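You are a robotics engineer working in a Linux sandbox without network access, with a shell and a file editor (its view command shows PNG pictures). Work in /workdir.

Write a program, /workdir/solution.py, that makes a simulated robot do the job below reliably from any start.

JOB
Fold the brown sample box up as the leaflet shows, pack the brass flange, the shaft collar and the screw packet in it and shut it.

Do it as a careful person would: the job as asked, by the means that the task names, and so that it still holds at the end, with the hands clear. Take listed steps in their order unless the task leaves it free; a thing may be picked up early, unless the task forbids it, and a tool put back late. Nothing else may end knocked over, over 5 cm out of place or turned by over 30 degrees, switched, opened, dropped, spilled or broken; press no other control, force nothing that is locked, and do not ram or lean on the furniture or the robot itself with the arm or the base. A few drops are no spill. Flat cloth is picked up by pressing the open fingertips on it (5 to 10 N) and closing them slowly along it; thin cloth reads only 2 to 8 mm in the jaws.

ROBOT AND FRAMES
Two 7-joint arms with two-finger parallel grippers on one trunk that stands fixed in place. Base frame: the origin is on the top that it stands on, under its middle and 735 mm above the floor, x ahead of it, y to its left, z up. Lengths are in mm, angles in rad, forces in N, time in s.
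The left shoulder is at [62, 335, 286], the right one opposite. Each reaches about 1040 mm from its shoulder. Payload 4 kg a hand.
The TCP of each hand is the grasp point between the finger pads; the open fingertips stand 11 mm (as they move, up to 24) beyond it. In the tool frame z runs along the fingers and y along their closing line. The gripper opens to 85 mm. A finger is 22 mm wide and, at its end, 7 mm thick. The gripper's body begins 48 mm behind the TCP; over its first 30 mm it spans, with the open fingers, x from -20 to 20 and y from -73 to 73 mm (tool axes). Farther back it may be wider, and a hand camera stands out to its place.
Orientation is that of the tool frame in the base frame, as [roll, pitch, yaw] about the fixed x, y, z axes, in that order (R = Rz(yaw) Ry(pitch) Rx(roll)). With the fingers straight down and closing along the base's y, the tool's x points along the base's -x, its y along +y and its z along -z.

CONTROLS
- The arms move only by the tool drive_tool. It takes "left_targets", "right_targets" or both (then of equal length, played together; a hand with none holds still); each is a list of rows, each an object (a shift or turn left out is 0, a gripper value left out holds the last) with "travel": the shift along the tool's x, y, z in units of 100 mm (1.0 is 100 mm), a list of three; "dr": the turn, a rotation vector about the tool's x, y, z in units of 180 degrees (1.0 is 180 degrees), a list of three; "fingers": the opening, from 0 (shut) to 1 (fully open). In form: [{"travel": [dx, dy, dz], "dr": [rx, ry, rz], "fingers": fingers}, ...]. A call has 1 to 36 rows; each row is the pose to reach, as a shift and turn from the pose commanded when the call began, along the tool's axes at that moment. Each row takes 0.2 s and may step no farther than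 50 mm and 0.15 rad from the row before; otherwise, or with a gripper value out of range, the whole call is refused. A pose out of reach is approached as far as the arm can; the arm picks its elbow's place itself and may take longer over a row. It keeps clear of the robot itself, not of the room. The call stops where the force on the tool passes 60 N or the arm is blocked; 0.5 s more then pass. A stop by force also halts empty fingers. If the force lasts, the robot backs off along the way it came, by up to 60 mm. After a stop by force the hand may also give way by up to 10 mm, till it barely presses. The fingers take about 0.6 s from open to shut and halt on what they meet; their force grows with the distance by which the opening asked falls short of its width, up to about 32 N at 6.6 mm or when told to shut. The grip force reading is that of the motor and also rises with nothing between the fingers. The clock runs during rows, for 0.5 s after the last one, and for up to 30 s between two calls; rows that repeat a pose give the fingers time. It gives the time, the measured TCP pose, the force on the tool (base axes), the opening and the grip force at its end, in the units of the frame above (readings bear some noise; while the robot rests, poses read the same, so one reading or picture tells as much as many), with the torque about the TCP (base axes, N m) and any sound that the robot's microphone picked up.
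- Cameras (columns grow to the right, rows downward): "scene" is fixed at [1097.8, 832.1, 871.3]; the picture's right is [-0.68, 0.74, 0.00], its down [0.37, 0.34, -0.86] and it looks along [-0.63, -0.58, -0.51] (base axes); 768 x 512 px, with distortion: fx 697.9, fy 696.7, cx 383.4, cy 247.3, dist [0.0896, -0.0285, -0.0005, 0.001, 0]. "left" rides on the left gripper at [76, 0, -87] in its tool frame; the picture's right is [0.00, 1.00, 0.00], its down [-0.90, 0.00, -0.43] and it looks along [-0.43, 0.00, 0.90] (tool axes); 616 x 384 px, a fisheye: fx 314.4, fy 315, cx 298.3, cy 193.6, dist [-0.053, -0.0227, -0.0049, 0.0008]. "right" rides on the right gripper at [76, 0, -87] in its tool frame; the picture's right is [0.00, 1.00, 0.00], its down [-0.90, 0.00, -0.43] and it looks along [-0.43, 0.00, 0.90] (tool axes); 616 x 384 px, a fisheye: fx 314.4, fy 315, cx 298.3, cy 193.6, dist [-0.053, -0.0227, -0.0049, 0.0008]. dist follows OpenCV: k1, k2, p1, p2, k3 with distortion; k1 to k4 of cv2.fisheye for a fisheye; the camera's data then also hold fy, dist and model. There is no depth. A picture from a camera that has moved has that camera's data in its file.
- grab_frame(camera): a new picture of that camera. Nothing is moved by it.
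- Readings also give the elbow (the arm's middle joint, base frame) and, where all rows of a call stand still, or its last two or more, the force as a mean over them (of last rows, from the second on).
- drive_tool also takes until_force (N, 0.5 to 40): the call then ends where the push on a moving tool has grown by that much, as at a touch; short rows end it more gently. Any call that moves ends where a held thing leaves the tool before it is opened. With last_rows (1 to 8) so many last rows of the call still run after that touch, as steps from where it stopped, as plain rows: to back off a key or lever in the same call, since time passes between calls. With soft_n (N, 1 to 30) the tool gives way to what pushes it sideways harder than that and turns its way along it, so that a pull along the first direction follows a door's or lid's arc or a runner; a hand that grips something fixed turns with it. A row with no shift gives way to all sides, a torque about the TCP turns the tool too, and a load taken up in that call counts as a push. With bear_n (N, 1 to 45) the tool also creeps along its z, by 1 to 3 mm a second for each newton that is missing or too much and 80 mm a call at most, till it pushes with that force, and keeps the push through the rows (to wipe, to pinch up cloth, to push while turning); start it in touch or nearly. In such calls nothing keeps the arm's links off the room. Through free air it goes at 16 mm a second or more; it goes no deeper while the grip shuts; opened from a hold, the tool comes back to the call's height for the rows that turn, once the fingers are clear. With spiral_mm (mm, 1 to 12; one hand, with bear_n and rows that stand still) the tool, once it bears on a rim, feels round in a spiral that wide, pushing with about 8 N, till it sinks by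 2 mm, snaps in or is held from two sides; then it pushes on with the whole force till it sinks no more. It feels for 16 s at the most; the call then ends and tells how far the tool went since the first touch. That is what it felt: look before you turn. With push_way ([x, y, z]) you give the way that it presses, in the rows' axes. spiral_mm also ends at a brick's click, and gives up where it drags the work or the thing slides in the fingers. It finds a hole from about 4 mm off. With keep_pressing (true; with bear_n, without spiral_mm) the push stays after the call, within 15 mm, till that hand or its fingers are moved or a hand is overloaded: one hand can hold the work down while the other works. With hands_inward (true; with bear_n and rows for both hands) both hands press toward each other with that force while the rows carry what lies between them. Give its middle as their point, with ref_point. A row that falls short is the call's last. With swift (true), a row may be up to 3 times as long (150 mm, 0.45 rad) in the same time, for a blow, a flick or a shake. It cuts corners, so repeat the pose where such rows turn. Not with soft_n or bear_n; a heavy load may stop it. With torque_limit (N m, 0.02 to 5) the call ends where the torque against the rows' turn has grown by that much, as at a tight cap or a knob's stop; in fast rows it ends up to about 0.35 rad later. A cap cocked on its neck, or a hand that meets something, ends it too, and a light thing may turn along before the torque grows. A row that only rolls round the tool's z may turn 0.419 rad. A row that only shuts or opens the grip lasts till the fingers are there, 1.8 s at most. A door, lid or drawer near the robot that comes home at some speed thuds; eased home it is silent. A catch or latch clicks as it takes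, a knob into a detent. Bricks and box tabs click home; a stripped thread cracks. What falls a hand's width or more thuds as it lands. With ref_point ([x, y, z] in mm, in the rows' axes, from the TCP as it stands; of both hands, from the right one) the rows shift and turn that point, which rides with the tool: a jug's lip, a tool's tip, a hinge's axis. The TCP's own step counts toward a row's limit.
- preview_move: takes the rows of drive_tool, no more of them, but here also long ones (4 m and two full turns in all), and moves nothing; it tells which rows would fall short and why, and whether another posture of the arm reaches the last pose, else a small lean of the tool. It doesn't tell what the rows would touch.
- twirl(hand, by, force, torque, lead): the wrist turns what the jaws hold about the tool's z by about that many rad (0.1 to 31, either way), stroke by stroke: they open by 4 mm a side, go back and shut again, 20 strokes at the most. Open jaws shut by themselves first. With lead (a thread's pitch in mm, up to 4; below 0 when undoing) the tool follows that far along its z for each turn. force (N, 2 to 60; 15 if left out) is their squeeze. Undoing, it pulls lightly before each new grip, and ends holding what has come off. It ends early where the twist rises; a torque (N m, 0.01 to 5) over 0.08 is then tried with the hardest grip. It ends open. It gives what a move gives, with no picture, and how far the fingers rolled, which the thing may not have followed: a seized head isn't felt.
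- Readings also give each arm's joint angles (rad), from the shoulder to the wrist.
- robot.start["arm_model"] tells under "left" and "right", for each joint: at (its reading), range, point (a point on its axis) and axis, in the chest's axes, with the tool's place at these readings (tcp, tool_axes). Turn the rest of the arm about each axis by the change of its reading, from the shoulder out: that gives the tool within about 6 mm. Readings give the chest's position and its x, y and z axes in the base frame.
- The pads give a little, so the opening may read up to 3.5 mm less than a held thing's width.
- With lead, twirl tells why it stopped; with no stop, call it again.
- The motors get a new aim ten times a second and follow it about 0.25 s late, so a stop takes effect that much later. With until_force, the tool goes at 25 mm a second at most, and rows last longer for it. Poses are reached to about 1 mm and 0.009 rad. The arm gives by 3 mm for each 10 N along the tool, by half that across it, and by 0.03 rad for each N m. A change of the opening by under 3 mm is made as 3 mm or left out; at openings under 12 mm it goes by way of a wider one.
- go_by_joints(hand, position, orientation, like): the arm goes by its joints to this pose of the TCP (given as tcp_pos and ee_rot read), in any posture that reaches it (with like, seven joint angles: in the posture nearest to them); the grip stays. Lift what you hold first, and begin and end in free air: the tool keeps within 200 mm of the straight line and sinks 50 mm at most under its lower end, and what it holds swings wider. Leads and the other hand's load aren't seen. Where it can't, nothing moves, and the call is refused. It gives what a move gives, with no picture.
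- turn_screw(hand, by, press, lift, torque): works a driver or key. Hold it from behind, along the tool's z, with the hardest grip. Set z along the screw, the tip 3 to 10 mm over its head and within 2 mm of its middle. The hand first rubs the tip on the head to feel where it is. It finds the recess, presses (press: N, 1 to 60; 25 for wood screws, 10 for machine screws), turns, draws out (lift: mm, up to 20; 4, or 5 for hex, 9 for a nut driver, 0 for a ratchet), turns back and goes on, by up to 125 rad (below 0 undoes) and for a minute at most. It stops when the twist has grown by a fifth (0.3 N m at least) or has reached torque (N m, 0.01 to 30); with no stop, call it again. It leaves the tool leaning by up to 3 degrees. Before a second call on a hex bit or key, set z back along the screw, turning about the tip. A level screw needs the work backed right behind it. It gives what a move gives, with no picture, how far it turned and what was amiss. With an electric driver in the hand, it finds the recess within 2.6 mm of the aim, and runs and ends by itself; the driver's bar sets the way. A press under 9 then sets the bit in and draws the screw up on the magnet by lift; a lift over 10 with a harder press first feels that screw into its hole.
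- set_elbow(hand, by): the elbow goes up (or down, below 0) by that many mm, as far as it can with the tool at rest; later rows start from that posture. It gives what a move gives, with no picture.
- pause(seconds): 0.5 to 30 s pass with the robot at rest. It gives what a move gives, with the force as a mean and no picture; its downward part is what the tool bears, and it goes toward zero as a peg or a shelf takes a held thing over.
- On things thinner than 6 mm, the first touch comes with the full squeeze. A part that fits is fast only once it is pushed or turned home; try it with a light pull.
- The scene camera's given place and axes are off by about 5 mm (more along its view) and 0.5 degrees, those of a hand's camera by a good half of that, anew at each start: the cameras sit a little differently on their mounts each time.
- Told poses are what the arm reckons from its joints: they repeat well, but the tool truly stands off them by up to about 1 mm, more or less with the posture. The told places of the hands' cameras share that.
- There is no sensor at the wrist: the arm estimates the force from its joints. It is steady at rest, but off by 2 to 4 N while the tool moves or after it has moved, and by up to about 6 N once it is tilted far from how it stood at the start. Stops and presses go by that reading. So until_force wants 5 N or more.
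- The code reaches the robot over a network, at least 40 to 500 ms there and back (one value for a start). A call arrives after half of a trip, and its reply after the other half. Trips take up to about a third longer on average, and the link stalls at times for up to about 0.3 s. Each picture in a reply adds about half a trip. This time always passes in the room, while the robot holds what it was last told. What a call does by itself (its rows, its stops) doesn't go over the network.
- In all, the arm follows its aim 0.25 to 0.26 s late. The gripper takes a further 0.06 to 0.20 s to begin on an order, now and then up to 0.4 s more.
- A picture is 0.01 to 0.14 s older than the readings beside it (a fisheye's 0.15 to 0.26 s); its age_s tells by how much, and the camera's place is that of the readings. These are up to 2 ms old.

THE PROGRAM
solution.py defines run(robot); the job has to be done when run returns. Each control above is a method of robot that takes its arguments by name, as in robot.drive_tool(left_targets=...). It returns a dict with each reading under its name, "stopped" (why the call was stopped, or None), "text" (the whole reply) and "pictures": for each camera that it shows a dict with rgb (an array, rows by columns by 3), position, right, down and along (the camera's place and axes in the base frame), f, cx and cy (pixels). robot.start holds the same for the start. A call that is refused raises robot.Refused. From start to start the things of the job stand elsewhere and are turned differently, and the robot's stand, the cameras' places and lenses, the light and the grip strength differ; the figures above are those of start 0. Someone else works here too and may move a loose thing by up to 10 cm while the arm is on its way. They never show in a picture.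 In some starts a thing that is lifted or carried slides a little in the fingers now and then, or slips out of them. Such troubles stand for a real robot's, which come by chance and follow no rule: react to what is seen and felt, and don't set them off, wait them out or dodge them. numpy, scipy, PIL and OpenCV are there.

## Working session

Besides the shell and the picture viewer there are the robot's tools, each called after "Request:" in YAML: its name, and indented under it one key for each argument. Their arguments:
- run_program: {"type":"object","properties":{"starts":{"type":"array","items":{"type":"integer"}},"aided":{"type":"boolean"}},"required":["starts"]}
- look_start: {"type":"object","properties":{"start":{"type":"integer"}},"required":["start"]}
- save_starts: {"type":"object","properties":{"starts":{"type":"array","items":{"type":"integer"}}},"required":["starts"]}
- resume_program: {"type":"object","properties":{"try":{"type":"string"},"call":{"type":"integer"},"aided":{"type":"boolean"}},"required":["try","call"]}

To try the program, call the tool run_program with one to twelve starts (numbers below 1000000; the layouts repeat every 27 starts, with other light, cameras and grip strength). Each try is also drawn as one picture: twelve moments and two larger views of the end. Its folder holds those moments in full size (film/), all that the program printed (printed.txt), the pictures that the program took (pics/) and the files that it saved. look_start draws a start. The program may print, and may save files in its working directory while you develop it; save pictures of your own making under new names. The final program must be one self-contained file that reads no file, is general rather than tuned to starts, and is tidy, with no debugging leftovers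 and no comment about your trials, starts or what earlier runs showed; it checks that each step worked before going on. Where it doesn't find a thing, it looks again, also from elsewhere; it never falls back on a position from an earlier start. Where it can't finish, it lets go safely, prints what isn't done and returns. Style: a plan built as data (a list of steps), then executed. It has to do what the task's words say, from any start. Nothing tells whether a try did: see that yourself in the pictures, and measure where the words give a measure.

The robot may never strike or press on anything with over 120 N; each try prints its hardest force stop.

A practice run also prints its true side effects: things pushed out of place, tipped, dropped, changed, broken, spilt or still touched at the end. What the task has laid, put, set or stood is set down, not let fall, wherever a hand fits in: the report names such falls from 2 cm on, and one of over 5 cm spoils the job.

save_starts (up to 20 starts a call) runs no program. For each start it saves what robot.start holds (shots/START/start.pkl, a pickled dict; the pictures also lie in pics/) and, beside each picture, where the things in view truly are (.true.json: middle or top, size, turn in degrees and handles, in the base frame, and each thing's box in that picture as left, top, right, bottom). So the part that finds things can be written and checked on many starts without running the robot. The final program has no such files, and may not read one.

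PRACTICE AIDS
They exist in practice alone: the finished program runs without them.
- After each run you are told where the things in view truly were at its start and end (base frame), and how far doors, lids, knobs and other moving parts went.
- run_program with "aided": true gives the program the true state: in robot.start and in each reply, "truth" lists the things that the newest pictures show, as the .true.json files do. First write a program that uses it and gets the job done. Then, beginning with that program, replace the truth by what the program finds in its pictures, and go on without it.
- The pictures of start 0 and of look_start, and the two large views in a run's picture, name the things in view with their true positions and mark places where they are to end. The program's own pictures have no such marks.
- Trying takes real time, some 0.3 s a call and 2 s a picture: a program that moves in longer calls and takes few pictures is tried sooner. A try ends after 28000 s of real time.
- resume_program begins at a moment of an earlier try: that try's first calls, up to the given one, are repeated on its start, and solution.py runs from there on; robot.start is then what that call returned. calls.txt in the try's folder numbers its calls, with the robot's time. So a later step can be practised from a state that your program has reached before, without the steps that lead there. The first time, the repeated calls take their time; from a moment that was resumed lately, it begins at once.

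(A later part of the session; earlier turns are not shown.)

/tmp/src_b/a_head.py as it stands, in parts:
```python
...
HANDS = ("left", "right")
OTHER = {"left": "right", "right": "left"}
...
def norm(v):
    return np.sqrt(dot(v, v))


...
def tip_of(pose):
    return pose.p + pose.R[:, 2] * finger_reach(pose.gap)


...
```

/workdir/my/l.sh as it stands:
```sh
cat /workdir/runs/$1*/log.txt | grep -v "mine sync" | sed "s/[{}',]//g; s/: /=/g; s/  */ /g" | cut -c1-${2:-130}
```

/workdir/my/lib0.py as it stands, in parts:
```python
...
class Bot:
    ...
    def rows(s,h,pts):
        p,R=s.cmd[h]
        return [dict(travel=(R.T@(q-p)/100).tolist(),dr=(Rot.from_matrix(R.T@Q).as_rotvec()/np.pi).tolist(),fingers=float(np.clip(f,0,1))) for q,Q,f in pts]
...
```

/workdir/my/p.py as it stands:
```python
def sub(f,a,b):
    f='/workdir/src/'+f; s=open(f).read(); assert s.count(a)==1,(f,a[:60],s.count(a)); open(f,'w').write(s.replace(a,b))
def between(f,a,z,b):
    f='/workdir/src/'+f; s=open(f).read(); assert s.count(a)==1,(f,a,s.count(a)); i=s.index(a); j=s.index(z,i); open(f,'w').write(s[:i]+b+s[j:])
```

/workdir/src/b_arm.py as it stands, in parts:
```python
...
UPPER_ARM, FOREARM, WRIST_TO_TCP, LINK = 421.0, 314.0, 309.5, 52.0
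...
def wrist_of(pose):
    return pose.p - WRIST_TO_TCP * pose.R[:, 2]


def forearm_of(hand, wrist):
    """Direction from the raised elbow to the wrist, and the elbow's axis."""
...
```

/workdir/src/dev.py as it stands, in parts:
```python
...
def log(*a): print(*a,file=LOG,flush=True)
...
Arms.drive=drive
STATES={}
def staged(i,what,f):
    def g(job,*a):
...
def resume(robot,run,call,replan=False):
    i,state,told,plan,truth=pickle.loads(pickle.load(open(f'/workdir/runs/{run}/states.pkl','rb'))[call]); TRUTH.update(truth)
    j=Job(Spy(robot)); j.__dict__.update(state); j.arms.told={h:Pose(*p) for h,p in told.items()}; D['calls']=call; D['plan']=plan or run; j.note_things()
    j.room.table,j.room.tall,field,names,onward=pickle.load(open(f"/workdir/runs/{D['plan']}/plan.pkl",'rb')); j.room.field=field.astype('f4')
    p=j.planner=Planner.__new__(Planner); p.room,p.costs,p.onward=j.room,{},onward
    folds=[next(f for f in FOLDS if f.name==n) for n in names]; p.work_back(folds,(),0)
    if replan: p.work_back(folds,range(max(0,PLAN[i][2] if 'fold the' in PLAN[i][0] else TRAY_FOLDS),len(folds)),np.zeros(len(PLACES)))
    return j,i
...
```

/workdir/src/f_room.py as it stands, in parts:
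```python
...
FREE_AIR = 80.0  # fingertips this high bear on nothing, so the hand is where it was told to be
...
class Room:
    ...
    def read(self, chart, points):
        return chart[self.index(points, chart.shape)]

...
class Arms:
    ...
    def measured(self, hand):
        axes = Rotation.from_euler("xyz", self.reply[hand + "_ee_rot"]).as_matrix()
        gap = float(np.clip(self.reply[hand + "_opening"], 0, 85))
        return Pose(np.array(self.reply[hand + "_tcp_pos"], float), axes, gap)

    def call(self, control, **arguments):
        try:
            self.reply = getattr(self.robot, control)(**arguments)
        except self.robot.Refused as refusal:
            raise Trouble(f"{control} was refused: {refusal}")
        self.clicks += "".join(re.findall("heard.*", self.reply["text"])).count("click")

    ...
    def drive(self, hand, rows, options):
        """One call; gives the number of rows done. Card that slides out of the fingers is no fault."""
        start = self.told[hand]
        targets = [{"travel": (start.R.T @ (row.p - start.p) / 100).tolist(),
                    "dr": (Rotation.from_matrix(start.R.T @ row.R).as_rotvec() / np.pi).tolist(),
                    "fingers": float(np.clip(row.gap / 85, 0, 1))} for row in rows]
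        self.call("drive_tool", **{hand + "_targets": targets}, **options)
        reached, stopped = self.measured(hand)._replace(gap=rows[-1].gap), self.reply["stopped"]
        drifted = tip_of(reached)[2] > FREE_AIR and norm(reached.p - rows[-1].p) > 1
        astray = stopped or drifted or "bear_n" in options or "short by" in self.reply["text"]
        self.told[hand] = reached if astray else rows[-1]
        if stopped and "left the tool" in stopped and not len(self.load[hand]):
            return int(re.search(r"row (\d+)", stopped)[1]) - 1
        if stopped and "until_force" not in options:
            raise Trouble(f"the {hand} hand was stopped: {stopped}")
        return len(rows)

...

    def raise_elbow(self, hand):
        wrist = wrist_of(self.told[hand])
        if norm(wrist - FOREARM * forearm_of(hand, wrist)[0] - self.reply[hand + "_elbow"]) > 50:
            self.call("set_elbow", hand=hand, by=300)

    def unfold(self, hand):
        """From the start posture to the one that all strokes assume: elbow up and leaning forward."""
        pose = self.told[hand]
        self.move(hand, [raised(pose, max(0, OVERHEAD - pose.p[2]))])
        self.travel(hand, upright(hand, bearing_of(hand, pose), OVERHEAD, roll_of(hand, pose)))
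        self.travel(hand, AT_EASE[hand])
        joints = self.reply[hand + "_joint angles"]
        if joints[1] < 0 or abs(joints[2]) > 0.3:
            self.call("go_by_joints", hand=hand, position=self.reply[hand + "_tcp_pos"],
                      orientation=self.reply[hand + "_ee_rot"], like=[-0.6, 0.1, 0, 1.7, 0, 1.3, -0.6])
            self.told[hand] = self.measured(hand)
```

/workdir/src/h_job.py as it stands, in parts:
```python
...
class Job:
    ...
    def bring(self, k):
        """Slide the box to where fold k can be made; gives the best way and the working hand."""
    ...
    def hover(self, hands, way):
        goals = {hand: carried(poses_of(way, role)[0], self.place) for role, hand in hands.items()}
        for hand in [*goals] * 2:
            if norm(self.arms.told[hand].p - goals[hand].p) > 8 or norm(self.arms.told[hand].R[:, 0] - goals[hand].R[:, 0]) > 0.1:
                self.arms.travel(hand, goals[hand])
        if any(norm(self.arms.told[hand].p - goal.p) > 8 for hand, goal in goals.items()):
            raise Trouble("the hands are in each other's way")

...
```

```bash
cd /workdir; sh my/l.sh 089 250
```

```text
 way 340 1 right margin 27
 341 drive_tool [right_targets] l m[306.4 264.3 103.3] F[ 0. 2. -1.] de[-18. -36. -2.] r m[ 77.8 183.1 79.5] F[ 1. -1. 0.] de[ 85. 0. -14.]
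 told [306.6 264. 103.1] [163.8 212. 100.7] ["right joints allow a turn about the tools z of=[1.396 -1.92]"]
 342 set_elbow [hand] l m[306.4 264.3 103.2] F[ 0. 2. -1.] de[-18. -37. -2.] r m[ 77.5 183.2 79.9] F[ 1. -0. 1.] de[62. -0. -8.]
 told [306.6 264. 103.1] [ 78.6 183.1 100. ] [right hand out of reach approached as far as the arm can=row 1]
 343 drive_tool [left_targets] l m[227.7 192.9 97.3] F[ 3. 0. -1.] de[ 8. 21. -1.] r m[ 77.8 183.2 80. ] F[ 1. -0. 1.] de[62. -0. -8.]
 told [306.6 264. 103.1] [ 78.6 183.1 100. ] ["left joints allow a turn about the tools z of=[4.189 -4.538]"]
 loc 345 v1 [255.8 62.7 19. ] err [-0.2 -0.3 -0. ] moved 1.0 244/3/0.26
 346 drive_tool [left_targets] l m[229.4 192.9 9.6] F[-0. 1. 3.] de[12. 32. -2.] r m[ 77.8 183.2 80. ] F[ 1. -0. 0.] de[62. -0. -8.]
 told [228.2 193. 98. ] [ 78.6 183.1 100. ] ["left joints allow a turn about the tools z of=[3.665 -2.618]"]
 347 drive_tool [left_targets] l m[229. 193. 2.5] F[-1. 0. 39.] de[14. 35. -2.] r m[ 77.8 183.2 80. ] F[ 1. -0. 1.] de[62. -0. -8.]
 told [228.5 192.9 10. ] [ 78.6 183.1 100. ] ["left joints allow a turn about the tools z of=[3.665 -2.618]"]
 pressed [ 17. 132. 2.5] [-0.7 0.5 39.3] 
 348 drive_tool [right_targets] l m[229. 193. 2.5] F[-1. 1. 39.] de[14. 35. -2.] r m[ 78.5 184. 80.3] F[ 0. -1. 0.] de[62. -1. -7.]
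 told [229. 193. 2.5] [ 78.6 183.1 100. ] ["right joints allow a turn about the tools z of=[1.396 -1.92]"]
#349 s1w v2 [-128 172 80] F [ 0 -1 0] o0 llw=1 lbe=88 ls=92 lfe=90 rlw=91 rbe=86 rs=91 rfe=90 fw=89 wt=94 iw=86 |=[256 63 19]
 350 drive_tool [right_targets] l m[229. 193. 2.5] F[-1. 1. 39.] de[14. 35. -2.] r m[ 78.5 183.9 39. ] F[-1. -2. -1.] de[64. -1. -8.]
 told [229. 193. 2.5] [ 78.5 184. 80.3] ["right joints allow a turn about the tools z of=[1.396 -1.92]"]
#351 s1w v3 [-128 172 39] F [-1 -1 -1] o0 
 352 drive_tool [right_targets] l m[228.9 193. 2.5] F[-0. 1. 39.] de[14. 35. -2.] r m[ 78.3 184.2 11.8] F[ 2. -1. 0.] de[65. -2. -8.]
 told [229. 193. 2.5] [ 78.8 183.8 40. ] ["right joints allow a turn about the tools z of=[1.396 -1.92]"]
#353 s1w v4 [-128 173 12] F [ 2 -2 0] o0 
 354 drive_tool [right_targets] l m[228.9 193. 2.5] F[-1. 1. 39.] de[14. 35. -2.] r m[ 78.4 183.8 3.3] F[3. 0. 1.] de[64. -2. -8.]
 told [229. 193. 2.5] [ 78.8 183.8 12. ] ["right joints allow a turn about the tools z of=[1.396 -1.92]"]
#355 s1w v5 [-128 172 3] F [ 3 -1 1] o0 
 356 drive_tool [right_targets] l m[228.9 193. 2.5] F[-1. 1. 39.] de[14. 35. -2.] r m[ 78.4 184. 0.6] F[ 2. -0. 2.] de[64. -2. -8.]
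 told [229. 193. 2.5] [ 78.8 183.8 4. ] ["right joints allow a turn about the tools z of=[1.396 -1.92]"]
#357 s1w v6 [-128 172 1] F [ 2 -1 2] o0 
 358 drive_tool [right_targets] l m[228.9 193. 2.5] F[-1. 1. 39.] de[14. 35. -2.] r m[ 78.5 184.1 0.4] F[ 2. -0. 4.] de[64. -2. -8.]
 told [229. 193. 2.5] [ 78.8 183.8 1.5] ["right joints allow a turn about the tools z of=[1.396 -1.92]"]
#359 s1w v7 [-128 172 0] F [ 2 -1 4] o0 
```

```bash
cd /workdir; cat > /tmp/e.py <<'EOF'
exec(open('/workdir/my/p.py').read())
sub('f_room.py','drifted = tip_of(reached)[2] > FREE_AIR and','drifted = tip_of(rows[-1])[2] > FREE_AIR and')
EOF
python /tmp/e.py; cat > src/x2.py <<'EOF'
def de(s): return [(s.reply[h+'_elbow']-(wrist_of(s.measured(h))-FOREARM*forearm_of(h,wrist_of(s.measured(h)))[0])).round() for h in HANDS]
@saving
def run(robot):
    j,i=resume(robot,'086_start99',340); A=j.arms
    way,w=j.bring(9); hands={'work':w,'hold':OTHER[w]}; j.hover(hands,way)
    for by in 300,300,300,20,8,3,-10,300:
        A.call('set_elbow',hand='right',by=by); log(by,de(A),np.round(A.reply['right_joint angles'],2).tolist(),tip_of(A.measured('right')),A.reply['t'],[l[:250] for l in A.reply['text'].split('\n') if not re.match(r'(t|left_.*|right_.*|chest.*|pictures.*|truth.*):',l)][:1])
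    log(robot.start['arm_model']['right'] if 'arm_model' in robot.start else '')
EOF
sh my/mk.sh "dev.py x2.py"
```

```text
(no output)
```

Request:
resume_program:
  try: "086_start99"
  call: 340
  aided: true

```text
start 99: the program ran to its end; ended at 760 s after 13 calls; force stops 0; side effects: none; picture: runs/090_start99/film.png
truly, at the start (base frame, mm): brown sample box middle [167.0, -32.0, 2.0], turned -94.0 degrees; brass flange middle [112.0, 118.0, 9.0], turned 113.0 degrees; brown sample box inside top [169.0, -32.0, 3.0], turned -94.0 degrees; shaft collar middle [292.0, 191.0, 9.0], turned -118.0 degrees; screw packet middle [99.0, -224.0, 9.0], turned -67.0 degrees; leaflet middle [361.0, -432.0, 133.0], turned -82.0 degrees; brown sample box right lid wing middle [326.0, -132.0, 2.0], turned to 0.0 degrees (shut 90.0, open 0.0); brown sample box lid flap middle [404.0, -49.0, 2.0], turned to 0.0 degrees (shut 90.0, open 0.0); brown sample box lid middle [330.0, -44.0, 2.0], turned to -0.0 degrees (shut 90.0, open 0.0); brown sample box right back ear middle [243.0, -137.0, 2.0], turned to 0.0 degrees (shut 90.0, open 0.0); brown sample box left lid wing middle [339.0, 44.0, 2.0], turned to 0.0 degrees (shut 90.0, open 0.0); brown sample box back wall middle [251.0, -38.0, 2.0], turned to -0.0 degrees (shut 90.0, open 0.0); brown sample box left back ear middle [258.0, 60.0, 2.0], turned to 0.0 degrees (shut 90.0, open 0.0); brown sample box right side middle [160.0, -131.0, 2.0], turned to -0.0 degrees (shut 90.0, open 0.0); brown sample box left side middle [174.0, 67.0, 2.0], turned to -0.0 degrees (shut 90.0, open 0.0)
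truly, at the end (base frame, mm): brown sample box middle [256.0, 63.0, 2.0], turned 19.0 degrees; brass flange middle [210.0, 65.0, 12.0], turned -32.0 degrees; brown sample box inside top [255.0, 65.0, 3.0], turned 19.0 degrees; shaft collar middle [289.0, 93.0, 12.0], turned -159.0 degrees; screw packet middle [264.0, 40.0, 12.0], turned -161.0 degrees; brown sample box right lid wing middle [269.0, 244.0, 18.0], turned to 91.4 degrees (shut 90.0, open 0.0); brown sample box right back ear middle [284.0, 136.0, 23.0], turned to 86.4 degrees (shut 90.0, open 0.0); brown sample box lid middle [202.0, 218.0, 2.0], turned to 0.0 degrees (shut 90.0, open 0.0); brown sample box left lid wing middle [118.0, 191.0, 2.0], turned to 0.6 degrees (shut 90.0, open 0.0); brown sample box back wall middle [228.0, 143.0, 2.0], turned to 0.0 degrees (shut 90.0, open 0.0); brown sample box left back ear middle [189.0, 103.0, 23.0], turned to 87.9 degrees (shut 90.0, open 0.0); brown sample box lid flap middle [178.0, 288.0, 2.0], turned to 0.3 degrees (shut 90.0, open 0.0); brown sample box right side middle [328.0, 88.0, 24.0], turned to 91.4 degrees (shut 90.0, open 0.0); brown sample box left side middle [184.0, 38.0, 24.0], turned to 91.6 degrees (shut 90.0, open 0.0); brown sample box wall top middle [275.0, 8.0, 46.0], turned to 93.6 degrees (shut 90.0, open 0.0); brown sample box inner wall middle [274.0, 12.0, 24.0], turned to 85.5 degrees (shut 90.0, open 0.0)
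truly, parts that move: brown sample box right lid wing turns from 90 (shut) to 0 (open) degrees: 0 at the start, 0 to 91.4 on the way, 91.4 at the end; brown sample box lid flap turns from 90 (shut) to 0 (open) degrees: 0 at the start, 0 to 0.3 on the way, 0.3 at the end; brown sample box lid turns from 90 (shut) to 0 (open) degrees: -0 at the start, -0 to -0 on the way, 0 at the end; brown sample box right back ear turns from 90 (shut) to 0 (open) degrees: 0 at the start, 0 to 86.4 on the way, 86.4 at the end; brown sample box left lid wing turns from 90 (shut) to 0 (open) degrees: 0 at the start, 0 to 0.6 on the way, 0.6 at the end; brown sample box back wall turns from 90 (shut) to 0 (open) degrees: -0 at the start, -0 to -0 on the way, 0 at the end; brown sample box left back ear turns from 90 (shut) to 0 (open) degrees: 0 at the start, 0 to 87.9 on the way, 87.9 at the end; brown sample box right side turns from 90 (shut) to 0 (open) degrees: -0 at the start, -0 to 91.4 on the way, 91.4 at the end
```

```bash
cd /workdir; sh my/l.sh 090 330; grep "mine sync" runs/090*/log.txt
```

```text
 way 340 1 right margin 27
300 [array([ 8. 21. -0.]) array([37. -2. -2.])] [1.42 0.68 -0.19 1.52 0.15 0.96 1.82] [ 79.2 183.4 100.5] 752.2 [right hand out of reach approached as far as the arm can=row 1]
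300 [array([ 8. 21. -0.]) array([37. -2. -2.])] [1.42 0.68 -0.19 1.52 0.15 0.96 1.82] [ 79.2 183.4 100.6] 753.2 [right hand out of reach approached as far as the arm can=row 1]
300 [array([ 8. 21. -0.]) array([37. -2. -2.])] [1.42 0.68 -0.19 1.52 0.15 0.96 1.82] [ 79.2 183.4 100.6] 754.1 [right hand out of reach approached as far as the arm can=row 1]
20 [array([ 8. 21. -0.]) array([37. -2. -2.])] [1.42 0.68 -0.19 1.52 0.15 0.96 1.82] [ 79.2 183.4 100.6] 755.1 []
8 [array([ 8. 21. -0.]) array([37. -2. -2.])] [1.42 0.68 -0.19 1.52 0.15 0.96 1.82] [ 79.2 183.4 100.6] 756.1 []
3 [array([ 8. 21. -0.]) array([37. -2. -2.])] [1.42 0.68 -0.19 1.52 0.15 0.96 1.82] [ 79.2 183.4 100.6] 757.0 []
-10 [array([ 8. 21. -0.]) array([62. -1. -7.])] [1.33 0.7 -0.34 1.52 0.27 0.97 1.73] [ 79.3 183.5 100.5] 758.3 []
300 [array([ 8. 21. -0.]) array([36. -2. -2.])] [1.42 0.68 -0.18 1.52 0.14 0.96 1.83] [ 79.2 183.4 100.7] 759.6 [right hand out of reach approached as far as the arm can=row 1]
at=[-0.40876 0.54227 -0.95906 1.60937 0.46548 1.23377 2.50053] range=[[-3.05433 3.05433] [-2.19911 2.19911] [-3.05433 3.05433] [0.03491 2.53073] [-3.05433 3.05433] [-2.04204 2.04204] [-3.05433 3.05433]] point=[[60.0 -330.0 -128.3] [57.9 -334.9 0.0] [155.0 -383.9 180.2] [251.9 -421.9 363.1] [407.2 -299.4 297.2] [487.4 -239.6 262.
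  mine sync 344 right [0.6 0.7 0.5] 0.3
```

```bash
cd /workdir; cat > /tmp/e.py <<'EOF'
exec(open('/workdir/my/p.py').read())
between('f_room.py','    def raise_elbow','    def unfold','''    def raise_elbow(self, hand):
        """The arm picks its elbow's place itself; bring it back to where the routes assume it."""
        wrist = wrist_of(self.told[hand])
        for _ in range(3):
            if norm(wrist - FOREARM * forearm_of(hand, wrist)[0] - self.reply[hand + "_elbow"]) > 45:
                self.call("set_elbow", hand=hand, by=300)

''')
sub('dev.py','''STATES={}
''','''_perform=Job.perform
def perform(s,hands,st):
    A=s.arms; de=[norm(A.reply[h+'_elbow']-(wrist_of(A.measured(h))-FOREARM*forearm_of(h,wrist_of(A.measured(h)))[0])) for h in HANDS]
    if len(st)==1 and max(de)>45: log('  elbows',np.round(de))
    return _perform(s,hands,st)
Job.perform=perform
STATES={}
''')
EOF
python /tmp/e.py; sh my/mk.sh dev.py; timeout 300 python my/mock.py 19 | tail -3
```

```text
19: <fla r lean40 [ 290 -460]> drag [158  50] drag [95 30] drag [32 10] slide [260 -40 160] <fla r lean0 box>@[ 291 -181   25]@[292 -69  62] <col r lean20 box>@[ 219 -158   24]@[208 -39  61] <pac l lean10 box>@[255  94  19]@[269 -13  56] slide [ 240  160 -180] | high 62 288 2150 88 60s
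```

```bash
cd /workdir; ls; wc -l src/*.py solution.py; cat my/mk.sh; cat my/sum.sh
```

```text
my
pics
runs
shots
solution.py
src
start0
   114 src/a_head.py
   120 src/b_arm.py
    79 src/c_box.py
   241 src/d_folds.py
   165 src/dev.py
   310 src/e_see.py
   302 src/f_room.py
   158 src/g_plan.py
   527 src/h_job.py
    22 src/i_run.py
    12 src/s1.py
    10 src/x1.py
     8 src/x2.py
  2038 solution.py
  4106 total
cd /workdir/src; cat [a-i]_*.py $1 > ../solution.py
for d in /workdir/runs/$1_*; do echo "=== $(basename $d)"; grep -v -E "^  (loc|find|cal|survey|way|mine)|^(unfold|find the|check the|choose)|JOINTS" $d/log.txt | sed -e "s/[{}',]//g; s/: /=/g; s/  */ /g; s/real=[0-9]*//; s/^fold the //" | cut -c1-${2:-130}; done
```

```bash
cd /workdir/src; cat a_head.py b_arm.py c_box.py d_folds.py
```

```text
"""Fold the brown sample box, pack the flange, the collar and the screw packet, and shut it.

Lengths are in mm, angles in degrees. The box frame has its origin under the middle of the box's
floor, x toward one side wall and y toward the lid. Every fold is written down as hand strokes in
that frame; the box is then placed where both arms can make these strokes.
"""
import re
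from collections import namedtuple
from itertools import product, takewhile

import cv2
import numpy as np
from scipy import ndimage, sparse
from scipy.optimize import least_squares
from scipy.sparse.csgraph import dijkstra
from scipy.spatial.transform import Rotation

HANDS = ("left", "right")
OTHER = {"left": "right", "right": "left"}
SIDE = {"left": 1, "right": -1}
UP = np.array([0.0, 0.0, 1.0])


class Trouble(Exception):
    """Something did not go as meant; the step may be tried again."""


# ---------------------------------------------------------------------------------- geometry

Pose = namedtuple("Pose", "p R gap")  # TCP, tool axes, opening of the fingers


def sin(deg):
    return np.sin(np.radians(deg))


def cos(deg):
    return np.cos(np.radians(deg))


def wrap(deg):
    return (deg + 180) % 360 - 180


def heading(deg):
    return np.stack([cos(deg), sin(deg), np.zeros_like(deg, float)], -1)


def azimuth(v):
    return np.degrees(np.arctan2(v[..., 1], v[..., 0]))


def dot(a, b):
    return np.einsum("...i,...i->...", a, b)


def norm(v):
    return np.sqrt(dot(v, v))


def turn(vector):
    """Rotation matrix of a rotation vector in degrees."""
    return Rotation.from_rotvec(np.radians(vector)).as_matrix()


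def placed(points, place):
    """Box-frame points (n, 3) in the base frame, for one place (x, y, yaw) or an array of them."""
    place = np.asarray(place, float)
    yaw = place[..., 2]
    axes = np.stack([heading(yaw), heading(yaw + 90), UP + 0 * place, place * (1, 1, 0)], -2)
    return np.c_[points, np.ones(len(points))] @ axes


def at_height(points, z):
    return np.concatenate([points[..., :2], np.full(points.shape[:-1] + (1,), float(z))], -1)


def carried(pose, place):
    """A box-frame pose in the base frame."""
    return Pose(placed([pose.p], place)[0], turn(UP * place[2]) @ pose.R, pose.gap)


def aim(camera, toward=0.0, lean=0.0):
    """Tool axes with the fingers down, the camera to one side and the wrist leaning to another."""
    upright = np.column_stack([heading(camera), heading(camera - 90), -UP])
    return turn(heading(toward + 90) * lean) @ upright


def finger_reach(gap):
    """How far the fingertips stand beyond the TCP."""
    return 24 - 13 * (gap / 85) ** 2.2


def tip(x, y, z, R, edge=(0, 0), gap=0.0):
    """The pose that puts a point of the fingertips' end plane (edge: its tool x, y) at x, y, z."""
    return Pose(np.array([x, y, z], float) - R @ [edge[0], edge[1], finger_reach(gap)], R, gap)


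def raised(pose, by):
    return pose._replace(p=pose.p + UP * by)


def tip_of(pose):
    return pose.p + pose.R[:, 2] * finger_reach(pose.gap)


def mirrored(pose):
    flip = np.diag([-1.0, 1, 1])
    return Pose(flip @ pose.p, flip @ pose.R @ np.diag([1.0, -1, 1]), pose.gap)


def grid(*axes):
    return np.stack(np.meshgrid(*axes, indexing="ij"), -1).astype(float)


# -------------------------------------------------------------------------------------- arms

SHOULDER = {"left": np.array([60.0, 330, 286]), "right": np.array([60.0, -330, 286])}
UPPER_ARM, FOREARM, WRIST_TO_TCP, LINK = 421.0, 314.0, 309.5, 52.0
NEAREST_WRIST, FARTHEST_WRIST, MOST_ROLL = 252.0, 700.0, 155.0
OVERHEAD = 320.0  # a hand this high passes over everything on the table


def wrist_of(pose):
    return pose.p - WRIST_TO_TCP * pose.R[:, 2]


def forearm_of(hand, wrist):
    """Direction from the raised elbow to the wrist, and the elbow's axis."""
    span = wrist - SHOULDER[hand]
    length = norm(span)
    bend = np.arccos(np.clip((FOREARM**2 + length**2 - UPPER_ARM**2) / (2 * FOREARM * length), -1, 1))
    slope = (np.arcsin(span[..., 2] / length) - bend)[..., None]
    return np.cos(slope) * heading(azimuth(span)) + np.sin(slope) * UP, heading(azimuth(span) + 90)


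def least_radius(wrist_height):
    """How far out a wrist this high must be for the upper arm to lean forward."""
    under_elbow = SHOULDER["left"][2] + UPPER_ARM - 3 - wrist_height
    return 46 + np.sqrt(np.maximum(FOREARM**2 - under_elbow**2, 0))


def reach_margin(hand, wrist, camera, fingers):
    """How far (about in mm) the arm stays from its limits; camera, fingers: the tool's x and z."""
    span = wrist - SHOULDER[hand]
    length = norm(span)
    along, axis = forearm_of(hand, wrist)
    outward = np.cross(along, axis)
    straight = camera - (dot(camera, along) / (1 + dot(fingers, along)))[..., None] * (along + fingers)
    twist = np.degrees(np.arctan2(dot(straight, axis), dot(straight, outward)))
    bend = np.degrees(np.arccos(np.clip(dot(fingers, along), -1, 1)))
    swivel = np.degrees(np.arctan2(-dot(fingers, axis), np.abs(dot(fingers, outward))))
    roll = np.maximum(np.abs(twist), np.abs(twist - swivel * np.minimum(1, bend / 20)))
    return np.min([length - NEAREST_WRIST, FARTHEST_WRIST - length, MOST_ROLL - roll, 108 - bend,
                   160 - np.abs(azimuth(span)), norm(span[..., :2]) - least_radius(wrist[..., 2]) + 15], 0)


def hand_balls(pose):
    """Balls (x, y, z, radius) that cover the hand up to the wrist."""
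    half, end = pose.gap / 2, finger_reach(pose.gap)
    balls = [(0, 0, -62, 26), (0, 0, -105, 39), (0, 0, -150, 41), (0, 0, -200, 41), (0, 0, -250, 44),
             (0, 0, -WRIST_TO_TCP, 58), (-40, 0, -101, 23), (80, 0, -101, 26), (48, 0, -112, 15)]
    for s in (-1, 1):
        balls += [(0, s * (half + 3), end - 8, 10), (0, s * (half + 4), end - 25, 12),
                  (0, s * (half + 13), end - 46, 20), (0, s * (41 + half / 4), -50, 24),
                  (57, s * 22, -153, 26)]
    balls = np.array(balls, float)
    balls[:, :3] = pose.p + balls[:, :3] @ pose.R.T
    return balls


def arm_balls(hand, pose):
    wrist = wrist_of(pose)
    elbow = wrist - FOREARM * forearm_of(hand, wrist)[0]
    links = np.r_[np.linspace(wrist, elbow, 7)[1:], np.linspace(elbow, SHOULDER[hand], 8)[1:-1]]
    return np.r_[hand_balls(pose), np.c_[links, np.full(len(links), LINK)]]


def ball_gap(a, b):
    return (norm(a[:, None, :3] - b[:, :3]) - a[:, None, 3] - b[:, 3]).min()


def posture(hand, pose):
    """A pose as the wrist's x and y from the shoulder, the TCP's z, the roll and two leans."""
    span = wrist_of(pose) - SHOULDER[hand]
    tilt = np.cross(-UP, pose.R[:, 2])
    tilt *= np.degrees(np.arccos(np.clip(-pose.R[2, 2], -1, 1))) / max(norm(tilt), 1e-9)
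    camera = azimuth((turn(-tilt) @ pose.R)[:, 0])
    return np.r_[span[:2], pose.p[2], wrap(camera - azimuth(span)), (turn(-UP * camera) @ tilt)[:2]]


def posed(hand, numbers, gap, radius=280):
    """The pose of a posture, with the wrist kept at least radius off the shoulder."""
    R = turn(UP * (azimuth(numbers) + numbers[3])) @ turn([*numbers[4:], 0]) @ aim(0)
    radius = max(norm(numbers[:2]), radius, least_radius(numbers[2] - WRIST_TO_TCP * R[2, 2]))
    wrist = SHOULDER[hand] + radius * heading(azimuth(numbers))
    return Pose(at_height(wrist + WRIST_TO_TCP * R[:, 2], numbers[2]), R, gap)


def glide(hand, start, goal):
    """Poses from start to goal that keep the wrist off the shoulder and never wind it up."""
    a, b = posture(hand, start), posture(hand, goal)
    swing, radius = azimuth(b) - azimuth(a), min(norm(a[:2]), norm(b[:2]), 280)
    if abs(swing) > 120:
        midway = posed(hand, np.r_[heading(azimuth(a) + swing / 2)[:2], (a + b)[2:] / 2], goal.gap, radius)
        return glide(hand, start, midway) + glide(hand, midway, goal)
    length = max(norm((b - a)[:3]) + abs(swing), 5.6 * (abs(swing + b[3] - a[3]) + norm((b - a)[4:])))
    return [posed(hand, row, goal.gap, radius) for row in np.linspace(a, b, int(length / 42) + 2)[1:-1]] + [goal]


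def with_halves(start, poses):
    """The poses after start and those halfway between them, so that no thin wall is missed."""
    return [pose for a, b in zip([start, *poses], poses) for pose in (b._replace(p=(a.p + b.p) / 2), b)]


def over_the_top(hand, start, goal, rolled=0):
    """Up, across with the hand rolled by that much, and down."""
    tops = (posture(hand, raised(pose, OVERHEAD + 5 - pose.p[2])) for pose in (start, goal))
    a, b = (posed(hand, top + (0, 0, 0, rolled, 0, 0), goal.gap) for top in tops)
    return glide(hand, start, a) + glide(hand, a, b) + glide(hand, b, goal)


def upright(hand, bearing, z, roll, radius=0):
    """A pose with open fingers pointing down, at this bearing from the shoulder."""
    radius = max(radius, least_radius(z + WRIST_TO_TCP))
    return Pose(at_height(SHOULDER[hand] + radius * heading(bearing), z), aim(bearing + roll), 85.0)


def bearing_of(hand, pose):
    return azimuth(wrist_of(pose) - SHOULDER[hand])


def roll_of(hand, pose):
    return wrap(azimuth(pose.R[:, 0]) - bearing_of(hand, pose))

# ----------------------------------------------------------------------------------- the box

Panel = namedtuple("Panel", "parent hinge out outline")  # out: the way it lies from its crease


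def strip(y0, y1, half0, half1):
    return [(-half0, y0), (half0, y0), (half1, y1), (-half1, y1)]


def box_panels():
    panels = {
        "floor": Panel(None, (0, 0), 0, strip(-61.5, 61.5, 76.5, 76.5)),
        "front wall": Panel("floor", (0, -61.5), -90, strip(-61.5, -106.5, 76.5, 76.5)),
        "wall top": Panel("front wall", (0, -106.5), -90, strip(-106.5, -113, 74, 74)),
        "inner wall": Panel("wall top", (0, -113), -90, strip(-113, -157, 73, 72)),
        "back wall": Panel("floor", (0, 61.5), 90, strip(61.5, 106.5, 76.5, 76.5)),
        "lid": Panel("back wall", (0, 106.5), 90, strip(106.5, 219.5, 72.5, 72.5)),
        "lid flap": Panel("lid", (0, 219.5), 90, strip(219.5, 257, 66.5, 56)),
    }
    paired = {
        "side": Panel("floor", (76.5, 0), 0, [(76.5, -58.5), (121, -58.5), (121, 58.5), (76.5, 58.5)]),
        "front ear": Panel("side", (99, -58.5), -90,
                           [(79.5, -58.5), (119.5, -58.5), (119.5, -99), (109.5, -117), (79.5, -117)]),
        "back ear": Panel("side", (99, 58.5), 90,
                          [(79.5, 58.5), (119.5, 58.5), (119.5, 93), (109.5, 111), (79.5, 111)]),
        "lid wing": Panel("lid", (72.5, 176), 0, [(72.5, 113), (80, 115), (92, 126), (102, 140),
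                                                  (109, 154), (109, 198), (72.5, 213)]),
        "tab": Panel("inner wall", (41, -157), -90, [(25, -157), (58, -157), (58, -160), (25, -160)]),
    }
    for (side, s), (name, p) in product((("right ", 1), ("left ", -1)), paired.items()):
        panels[side + name] = Panel(side + p.parent if p.parent in paired else p.parent,
                                    (s * p.hinge[0], p.hinge[1]), p.out if s > 0 else 180 - p.out,
                                    [(s * x, y) for x, y in p.outline])
    return panels


PANELS = box_panels()
CARD = 3.0
BLANK_MIDDLE = (0, 35, 0)


def panel_frames(angles):
    """For each panel, the matrix (3, 4) that takes its flat points to their folded places."""
    frames = {}
    for name, panel in PANELS.items():
        own = np.eye(4)
        if angles.get(name):
            pivot = np.array([*panel.hinge, CARD / 2])
            own[:3, :3] = turn(heading(panel.out - 90) * angles[name])
            own[:3, 3] = pivot - own[:3, :3] @ pivot
        frames[name] = frames[panel.parent] @ own if panel.parent else own[:3]
    return frames


def part_way(old, new, part):
    return {name: old.get(name, 0) + (angle - old.get(name, 0)) * part for name, angle in new.items()}


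def rim(name, spacing, z):
    """Points round a flat panel (homogeneous), and the directions of the edges they lie on."""
    corners = np.array(PANELS[name].outline, float)
    points, ways = [], []
    for a, b in zip(corners, np.roll(corners, -1, 0)):
        count = int(norm(b - a) / spacing + 0.5)
        points += [[*(a + (b - a) * (i + 0.5) / count), z, 1] for i in range(count)]
        ways += [[*(b - a) / norm(b - a), 0, 0]] * count
    return np.reshape(points, (-1, 4)), np.reshape(ways, (-1, 4))


def slab(name):
    return np.array([(x, y, z, 1) for x, y in PANELS[name].outline for z in (0, CARD)])


def box_points(angles, spacing=28):
    """A sparse cloud over the edges of all panels, in the box frame."""
    return np.vstack([np.r_[slab(name)[::2], rim(name, spacing, 0)[0]] @ frame.T
                      for name, frame in panel_frames(angles).items()])


# --------------------------------------------------------------------------------- the folds

# role: "hold" or "work"; press: N that the hand keeps bearing down with; dwell: s of rest after it;
# seeks_slots: left out once both tabs have clicked home
Stroke = namedtuple("Stroke", "role poses step press dwell seeks_slots", defaults=(46.0, 0, 0, False))
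# ways: alternative lists of strokes; angles: what creases rest at afterwards; least: what will do;
# tabs: how many must be heard to click home
Fold = namedtuple("Fold", "name ways angles least tabs", defaults=(0,))
# how far a holding fingertip must stay from the wall that its hand leans over, by the camera's side
WALL_ROOM = {90: 64, -90: 64, 180: 42}


def swung(hinge, out, angle, radius, off):
    """The point of a panel at this angle that lies radius from the crease and off its middle."""
    along, up = radius * cos(angle) - off * sin(angle), radius * sin(angle) + off * cos(angle)
    return np.array([*hinge, CARD / 2]) + along * heading(out) + up * UP


def poses_of(way, role):
    return [pose for stroke in way if stroke.role == role for pose in stroke.poses]


def flipped(way):
    return [stroke._replace(poses=[mirrored(pose) for pose in stroke.poses]) for stroke in way]


def usable(ways):
    """Those ways in which the working hand stays off the holding one."""
    def apart(way):
        holder = next(hand_balls(stroke.poses[-1]) for stroke in way if stroke.press)
        return all(ball_gap(holder, hand_balls(pose)) > 0 for pose in poses_of(way, "work"))

    return [way for way in ways if apart(way)]


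def corner_drop(R):
    """How far the lowest corner of the shut fingertips lies under their middle."""
    return 11 * abs(R[2, 0]) + 7 * abs(R[2, 1])


def held(x, y, z, R, work, edge=(0, 0), force=30):
    """The working strokes, with the other hand pressing the box down at x, y, z meanwhile."""
    near = tip(x, y, z + 5 + corner_drop(R), R, edge)
    return [Stroke("hold", [raised(near, by) for by in (88, 50, 22, 8, 2, 0)], press=force), *work,
            Stroke("hold", [raised(near, 10), raised(near, 88)])]


def landing(at, hover=100):
    """Down to the table, ever more slowly; at(z) gives the pose."""
    return Stroke("work", [at(z) for z in (hover, 40, 12, 4, 1.5, -0.7)])


def crease_ways(hinge, out, length, peak, dwell, across, aside):
    """Catch a flat panel by its edge, roll it up and over to peak, so that it rests upright.

    A first small lift leaves the edge off the table, so that the second catch has a better hold.
    The holding hand keeps off a wall that stands across mm from the crease; where it turns its
    broad side to that, it stands aside of the working one. Both hands may lean along the crease.
    """
    radius, ways = length - 6.5, []
    for tilt, camera in product((0, 13, -13), (90, -90, 180)):
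        lean = turn(heading(out) * tilt)
        R = lean @ aim(out)

        def at(angle, radius, off):
            return tip(*swung(hinge, out, angle, radius, off) + UP * 7 * abs(sin(tilt)), R, (-11, 0))

        down = landing(lambda z: at(0, length + 8, z - CARD / 2))
        push = Stroke("work", [at(0, radius, -2.2)], step=3)
        arc = [at(a, radius - np.interp(a, (0, 12, 24, 48), (1, 3, 3, 0)), -2) for a in range(6, 91, 6)]
        work = [down, push, Stroke("work", [*arc[:6], at(15, length + 8, -2), *down.poses[-3:]]),
                push, Stroke("work", arc),
                Stroke("work", [at(a, radius - 2, -1.5) for a in np.linspace(103, peak, 6)], dwell=dwell),
                Stroke("work", [at(a, radius - 2, -1.5) for a in np.linspace(peak - 12, 62, 7)]
                       + [at(0, radius, 65), at(0, radius, 100)])]
        spot = np.array([*hinge, CARD]) - (across - WALL_ROOM[camera]) * heading(out)
        spot += aside * sin(camera) * heading(out + 90)
        ways.append(held(*spot, lean @ aim(out + camera, out + 180, 17), work, force=38))
    return usable(ways)


def ear_ways(end):
    """Sweep an ear of the right side inward, then squeeze it against that side; end: its y sign."""
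    ways = []
    for camera, holder_camera, tilt in product((-90, 90), (180, 90, -90), (0, 13, -13)):
        R = aim(camera)

        def at(x, y, z, gap):
            return tip(x + gap / 2, end * y, z, R, gap=gap)

        def swept(angle):
            along, across = heading(angle + 90)[:2], heading(angle)[:2]
            corners = np.array([(0, 11), (0, -11), (-7, 11), (-7, -11), (-13, 8), (-13, -8)])
            depth = -corners @ across
            touch = np.average(corners, 0, np.exp(depth - depth.max()))
            x, y = ((76.5, 58.5) + (44 - max(0, angle - 60) / 10 - touch @ along) * along
                    + (CARD / 2 + depth.max()) * across)
            return at(x, y, np.interp(angle, (-10, 20), (5, 9)), 51 * np.clip((angle - 30) / 60, 0, 1))

        work = [Stroke("work", [at(140, 86, z, 0) for z in (100, 60, 30, 12, 6)] + [swept(-40), swept(-25)]),
                Stroke("work", [swept(angle) for angle in (-15, -10, -5, 0, 5, 10, 15, *range(20, 131, 10))]),
                Stroke("work", [at(66, 34.5, 10, 12)] * 4),
                Stroke("work", [at(58, 34.5, 10, 20)] * 2 + [at(55, 34.5, z, 20) for z in (30, 45, 60, 100)])]
        holder = turn(heading(0) * tilt) @ aim(holder_camera, 180, 17)
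        ways.append(held(WALL_ROOM[holder_camera] - 76.5, 0, CARD, holder, work, force=15))
    return usable(ways)


def front_held(work, cameras):
    return usable([held(WALL_ROOM[camera] - 76.5, 26, CARD, aim(camera, 170, 18), work) for camera in cameras])


def front_wall_ways():
    """Roll the inner wall up by its edge, pinch it and draw the front wall upright by it."""
    def edge(angle, radius, off=-2.2):
        return tip(*swung((42, -110), -90, angle, radius, off), aim(-90), (-11, 0))

    def pinch(y, z, gap):
        return tip(35, y + gap / 2, z, aim(0), gap=gap)

    def drawn(angle, gap=0):
        return pinch(-61 - 45 * cos(angle) - gap / 2, 24.5 + 45 * sin(angle), gap)

    work = [landing(lambda z: edge(0, 57, z - CARD / 2)),
            Stroke("work", [edge(0, 47)], step=3),
            Stroke("work", [edge(a, max(43, 47 - a / 5)) for a in range(7, 71, 7)]),
            Stroke("work", [edge(70, 66), edge(0, 50, 80), pinch(-166, 75, 60), pinch(-166, 20, 60),
                            pinch(-166, 8, 60)]),
            Stroke("work", [pinch(-150, 14, 55), pinch(-138, 22, 48), pinch(-124, 30, 36),
                            pinch(-110, 34, 22)] + [pinch(-107, 34, 0)] * 3),
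            Stroke("work", [drawn(a) for a in (20, 30, 40, 50, 60, 70, 80, 90, 93)], dwell=20),
            Stroke("work", [drawn(a) for a in (90, 80, 70, 60)] + [drawn(60, 20)] * 3
                   + [pinch(-100, 125, 30)])]
    ways = front_held(work, (90, -90, 180))
    return ways + [flipped(way) for way in ways]


def inner_wall_ways():
    """Push the inner wall over and down and close the fingers on both walls.

    The other hand then presses on top, while the fingers work the tabs to and fro over their slots.
    """
    def at(y, z, gap, lean=0):
        """y, z: the inner fingertip."""
        return tip(50, y, z, aim(0, -90, lean), (0, -gap / 2), gap)

    def pinch(gap, z=9):
        return [at(gap / 2 - 58.5, z, gap)] * 3

    over = [[(-125, 125, 0, 25)] + [(y, 64, 0, 25) for y in (-120, -100, -82, -64, -47)],
            [(-47, 64, gap, 25) for gap in (14, 28, 42, 48)],
            [(-45, 60, 45, 28), (-39, 55, 37, 30), (-32, 51, 32, 25)],
            [(-31, 46, 32, 22), (-32, 40, 29.5, 14)],
            [(-34, 33, 27, 6), (-36, 26, 26, 0), (-36, 18, 26, 0), (-36, 10, 26, 0)],
            [(-42, 10.5, 20, 0), (-48, 12, 14, 0), (-53, 13, 9, 0)]]
    work = [Stroke("work", [at(*row) for row in part]) for part in over] + [Stroke("work", pinch(0, 13))]
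    feeling = [Stroke("work", poses, seeks_slots=True)
               for poses in (pinch(13) * 2, [at(y, 9, 16) for y in np.linspace(-50, -57, 14)],
                             *map(pinch, (0, 13) * 7))]
    ways = []
    for way in front_held(work, (90, -90)):
        R = turn(heading(90) * -6) @ way[0].poses[0].R
        top = [tip(-48, -58, z, R) for z in (90, 62, 56, 53)]
        ways.append([*way, Stroke("hold", top, press=42), *feeling,
                     Stroke("work", [*pinch(26), *pinch(26, 100)]), Stroke("hold", [raised(top[0], 10)])])
    return ways + [flipped(way) for way in ways]


def on_front_wall(y, z, lean=8):
    return tip(-32, y, z, turn(heading(90) * -10) @ aim(-90, -90, lean), (-11, 0))


def tray_held(work):
    return held(-32, -56, 48, on_front_wall(0, 0, 15).R, work, (-11, 0))


def lid_crease_ways():
    """Hook the lid under its flap and swing it upright; the stiffer back wall stays down."""
    def edge(angle, radius, off=-2):
        return tip(*swung((10, 106.5), 90, angle, radius, off), aim(-90, 90, np.clip(angle, 0, 8)), (11, 0))

    way = tray_held([landing(lambda z: edge(0, np.interp(z, (0, 12), (121, 135)), z - CARD / 2)),
                     Stroke("work", [edge(0, 114), edge(1.5, 111.5)]
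                            + [edge(a, 111) for a in (4, 8, 14, *range(20, 91, 10), 97)], dwell=10),
                     Stroke("work", [edge(a, 111.5) for a in (85, 70, 55, 45)] + [edge(33, 130), edge(50, 175)])])
    return [way, flipped(way)]


def lid_ways():
    """Push the back wall up and lower the lid, while the other hand tucks the flap in.

    The flap is left short of square, so that it springs against the front wall and holds the lid.
    """
    def behind(y, z):
        """Leaning so far aside that the camera passes the flap."""
        return tip(56, y, z, aim(-90, 0, 21), (11, 0))

    def on_top(y, z):
        return tip(30, y, z, aim(-90, 0, 15), (11, 0))

    def under_crease(angle):
        """Pressed against the lid's crease from just below; higher up, the lid would bend instead."""
        return behind(63 + 45 * cos(angle) - np.interp(angle, (25, 50), (6, 2)), max(1.8, 45 * sin(angle) - 3.5))

    raising = [Stroke("work", [behind(215, z) for z in (130, 70, 30, 8)]
                      + [behind(170, 8), behind(130, 6), behind(118, 3), behind(112, 1.8)]),
               Stroke("work", [under_crease(0)], step=3),
               Stroke("work", [under_crease(a) for a in range(10, 91, 5)], dwell=10),
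               Stroke("work", [behind(61, 51), behind(54, 56), behind(45, 61), behind(35, 66)], step=4)]
    shutting = [Stroke("hold", [on_front_wall(-58, 62, 15), on_front_wall(-100, 75), on_front_wall(-105, 100)]),
                Stroke("hold", [on_front_wall(-100, 64)]),
                Stroke("work", [on_top(20, 73), on_top(0, 82), on_top(0, 78)]),
                Stroke("hold", [on_front_wall(-80, 62), on_front_wall(-62, 55), on_front_wall(-48, 53)], step=7),
                Stroke("work", [on_top(-2, 72), on_top(-4, 64)]),
                Stroke("hold", [on_front_wall(-75, 58), on_front_wall(-85, 100)]),
                Stroke("work", [on_top(-8, 56), on_top(-10, 51), on_top(-10, 48.5)], dwell=20),
                Stroke("work", [on_top(-10, 54), on_top(-10, 64), on_top(-10, 170)], dwell=5)]
    way = tray_held(raising)[:-1] + shutting
    return [way, flipped(way)]


def both_sides(name, ways, angles, least):
    return [Fold(side + name, own_ways, {side + part: angle for part, angle in angles.items()}, {side + name: least})
            for side, own_ways in (("right ", ways), ("left ", [flipped(way) for way in ways]))]


FOLDS = [
    *both_sides("side", crease_ways((76.5, 0), 0, 44.5, 161, 25, 153, 44),
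                {"side": 92, "front ear": -28, "back ear": -28}, 87),
    *both_sides("front ear", ear_ways(-1), {"front ear": 89}, 70),
    *both_sides("back ear", ear_ways(1), {"back ear": 89}, 70),
    Fold("front wall", front_wall_ways(), {"front wall": 51, "wall top": 15, "inner wall": 12}, {"front wall": 35}),
    Fold("inner wall", inner_wall_ways(), {"front wall": 90, "wall top": 92, "inner wall": 88},
         {"front wall": 84, "inner wall": 75}, tabs=2),
    *both_sides("lid wing", crease_ways((72.5, 172), 0, 36.5, 171, 1, 153, 40), {"lid wing": 94}, 86),
    Fold("lid flap", crease_ways((0, 219.5), 90, 37.5, 140, 0, 160, 0), {"lid flap": 69}, {"lid flap": 58}),
    Fold("lid's crease", lid_crease_ways(), {"lid": 48}, {"lid": 35}),
    Fold("lid", lid_ways(), {"back wall": 87, "lid": 93, "lid flap": 86}, {"back wall": 80, "lid": 84}),
]
TRAY_FOLDS = 8  # these make the open tray; the others shut it
```

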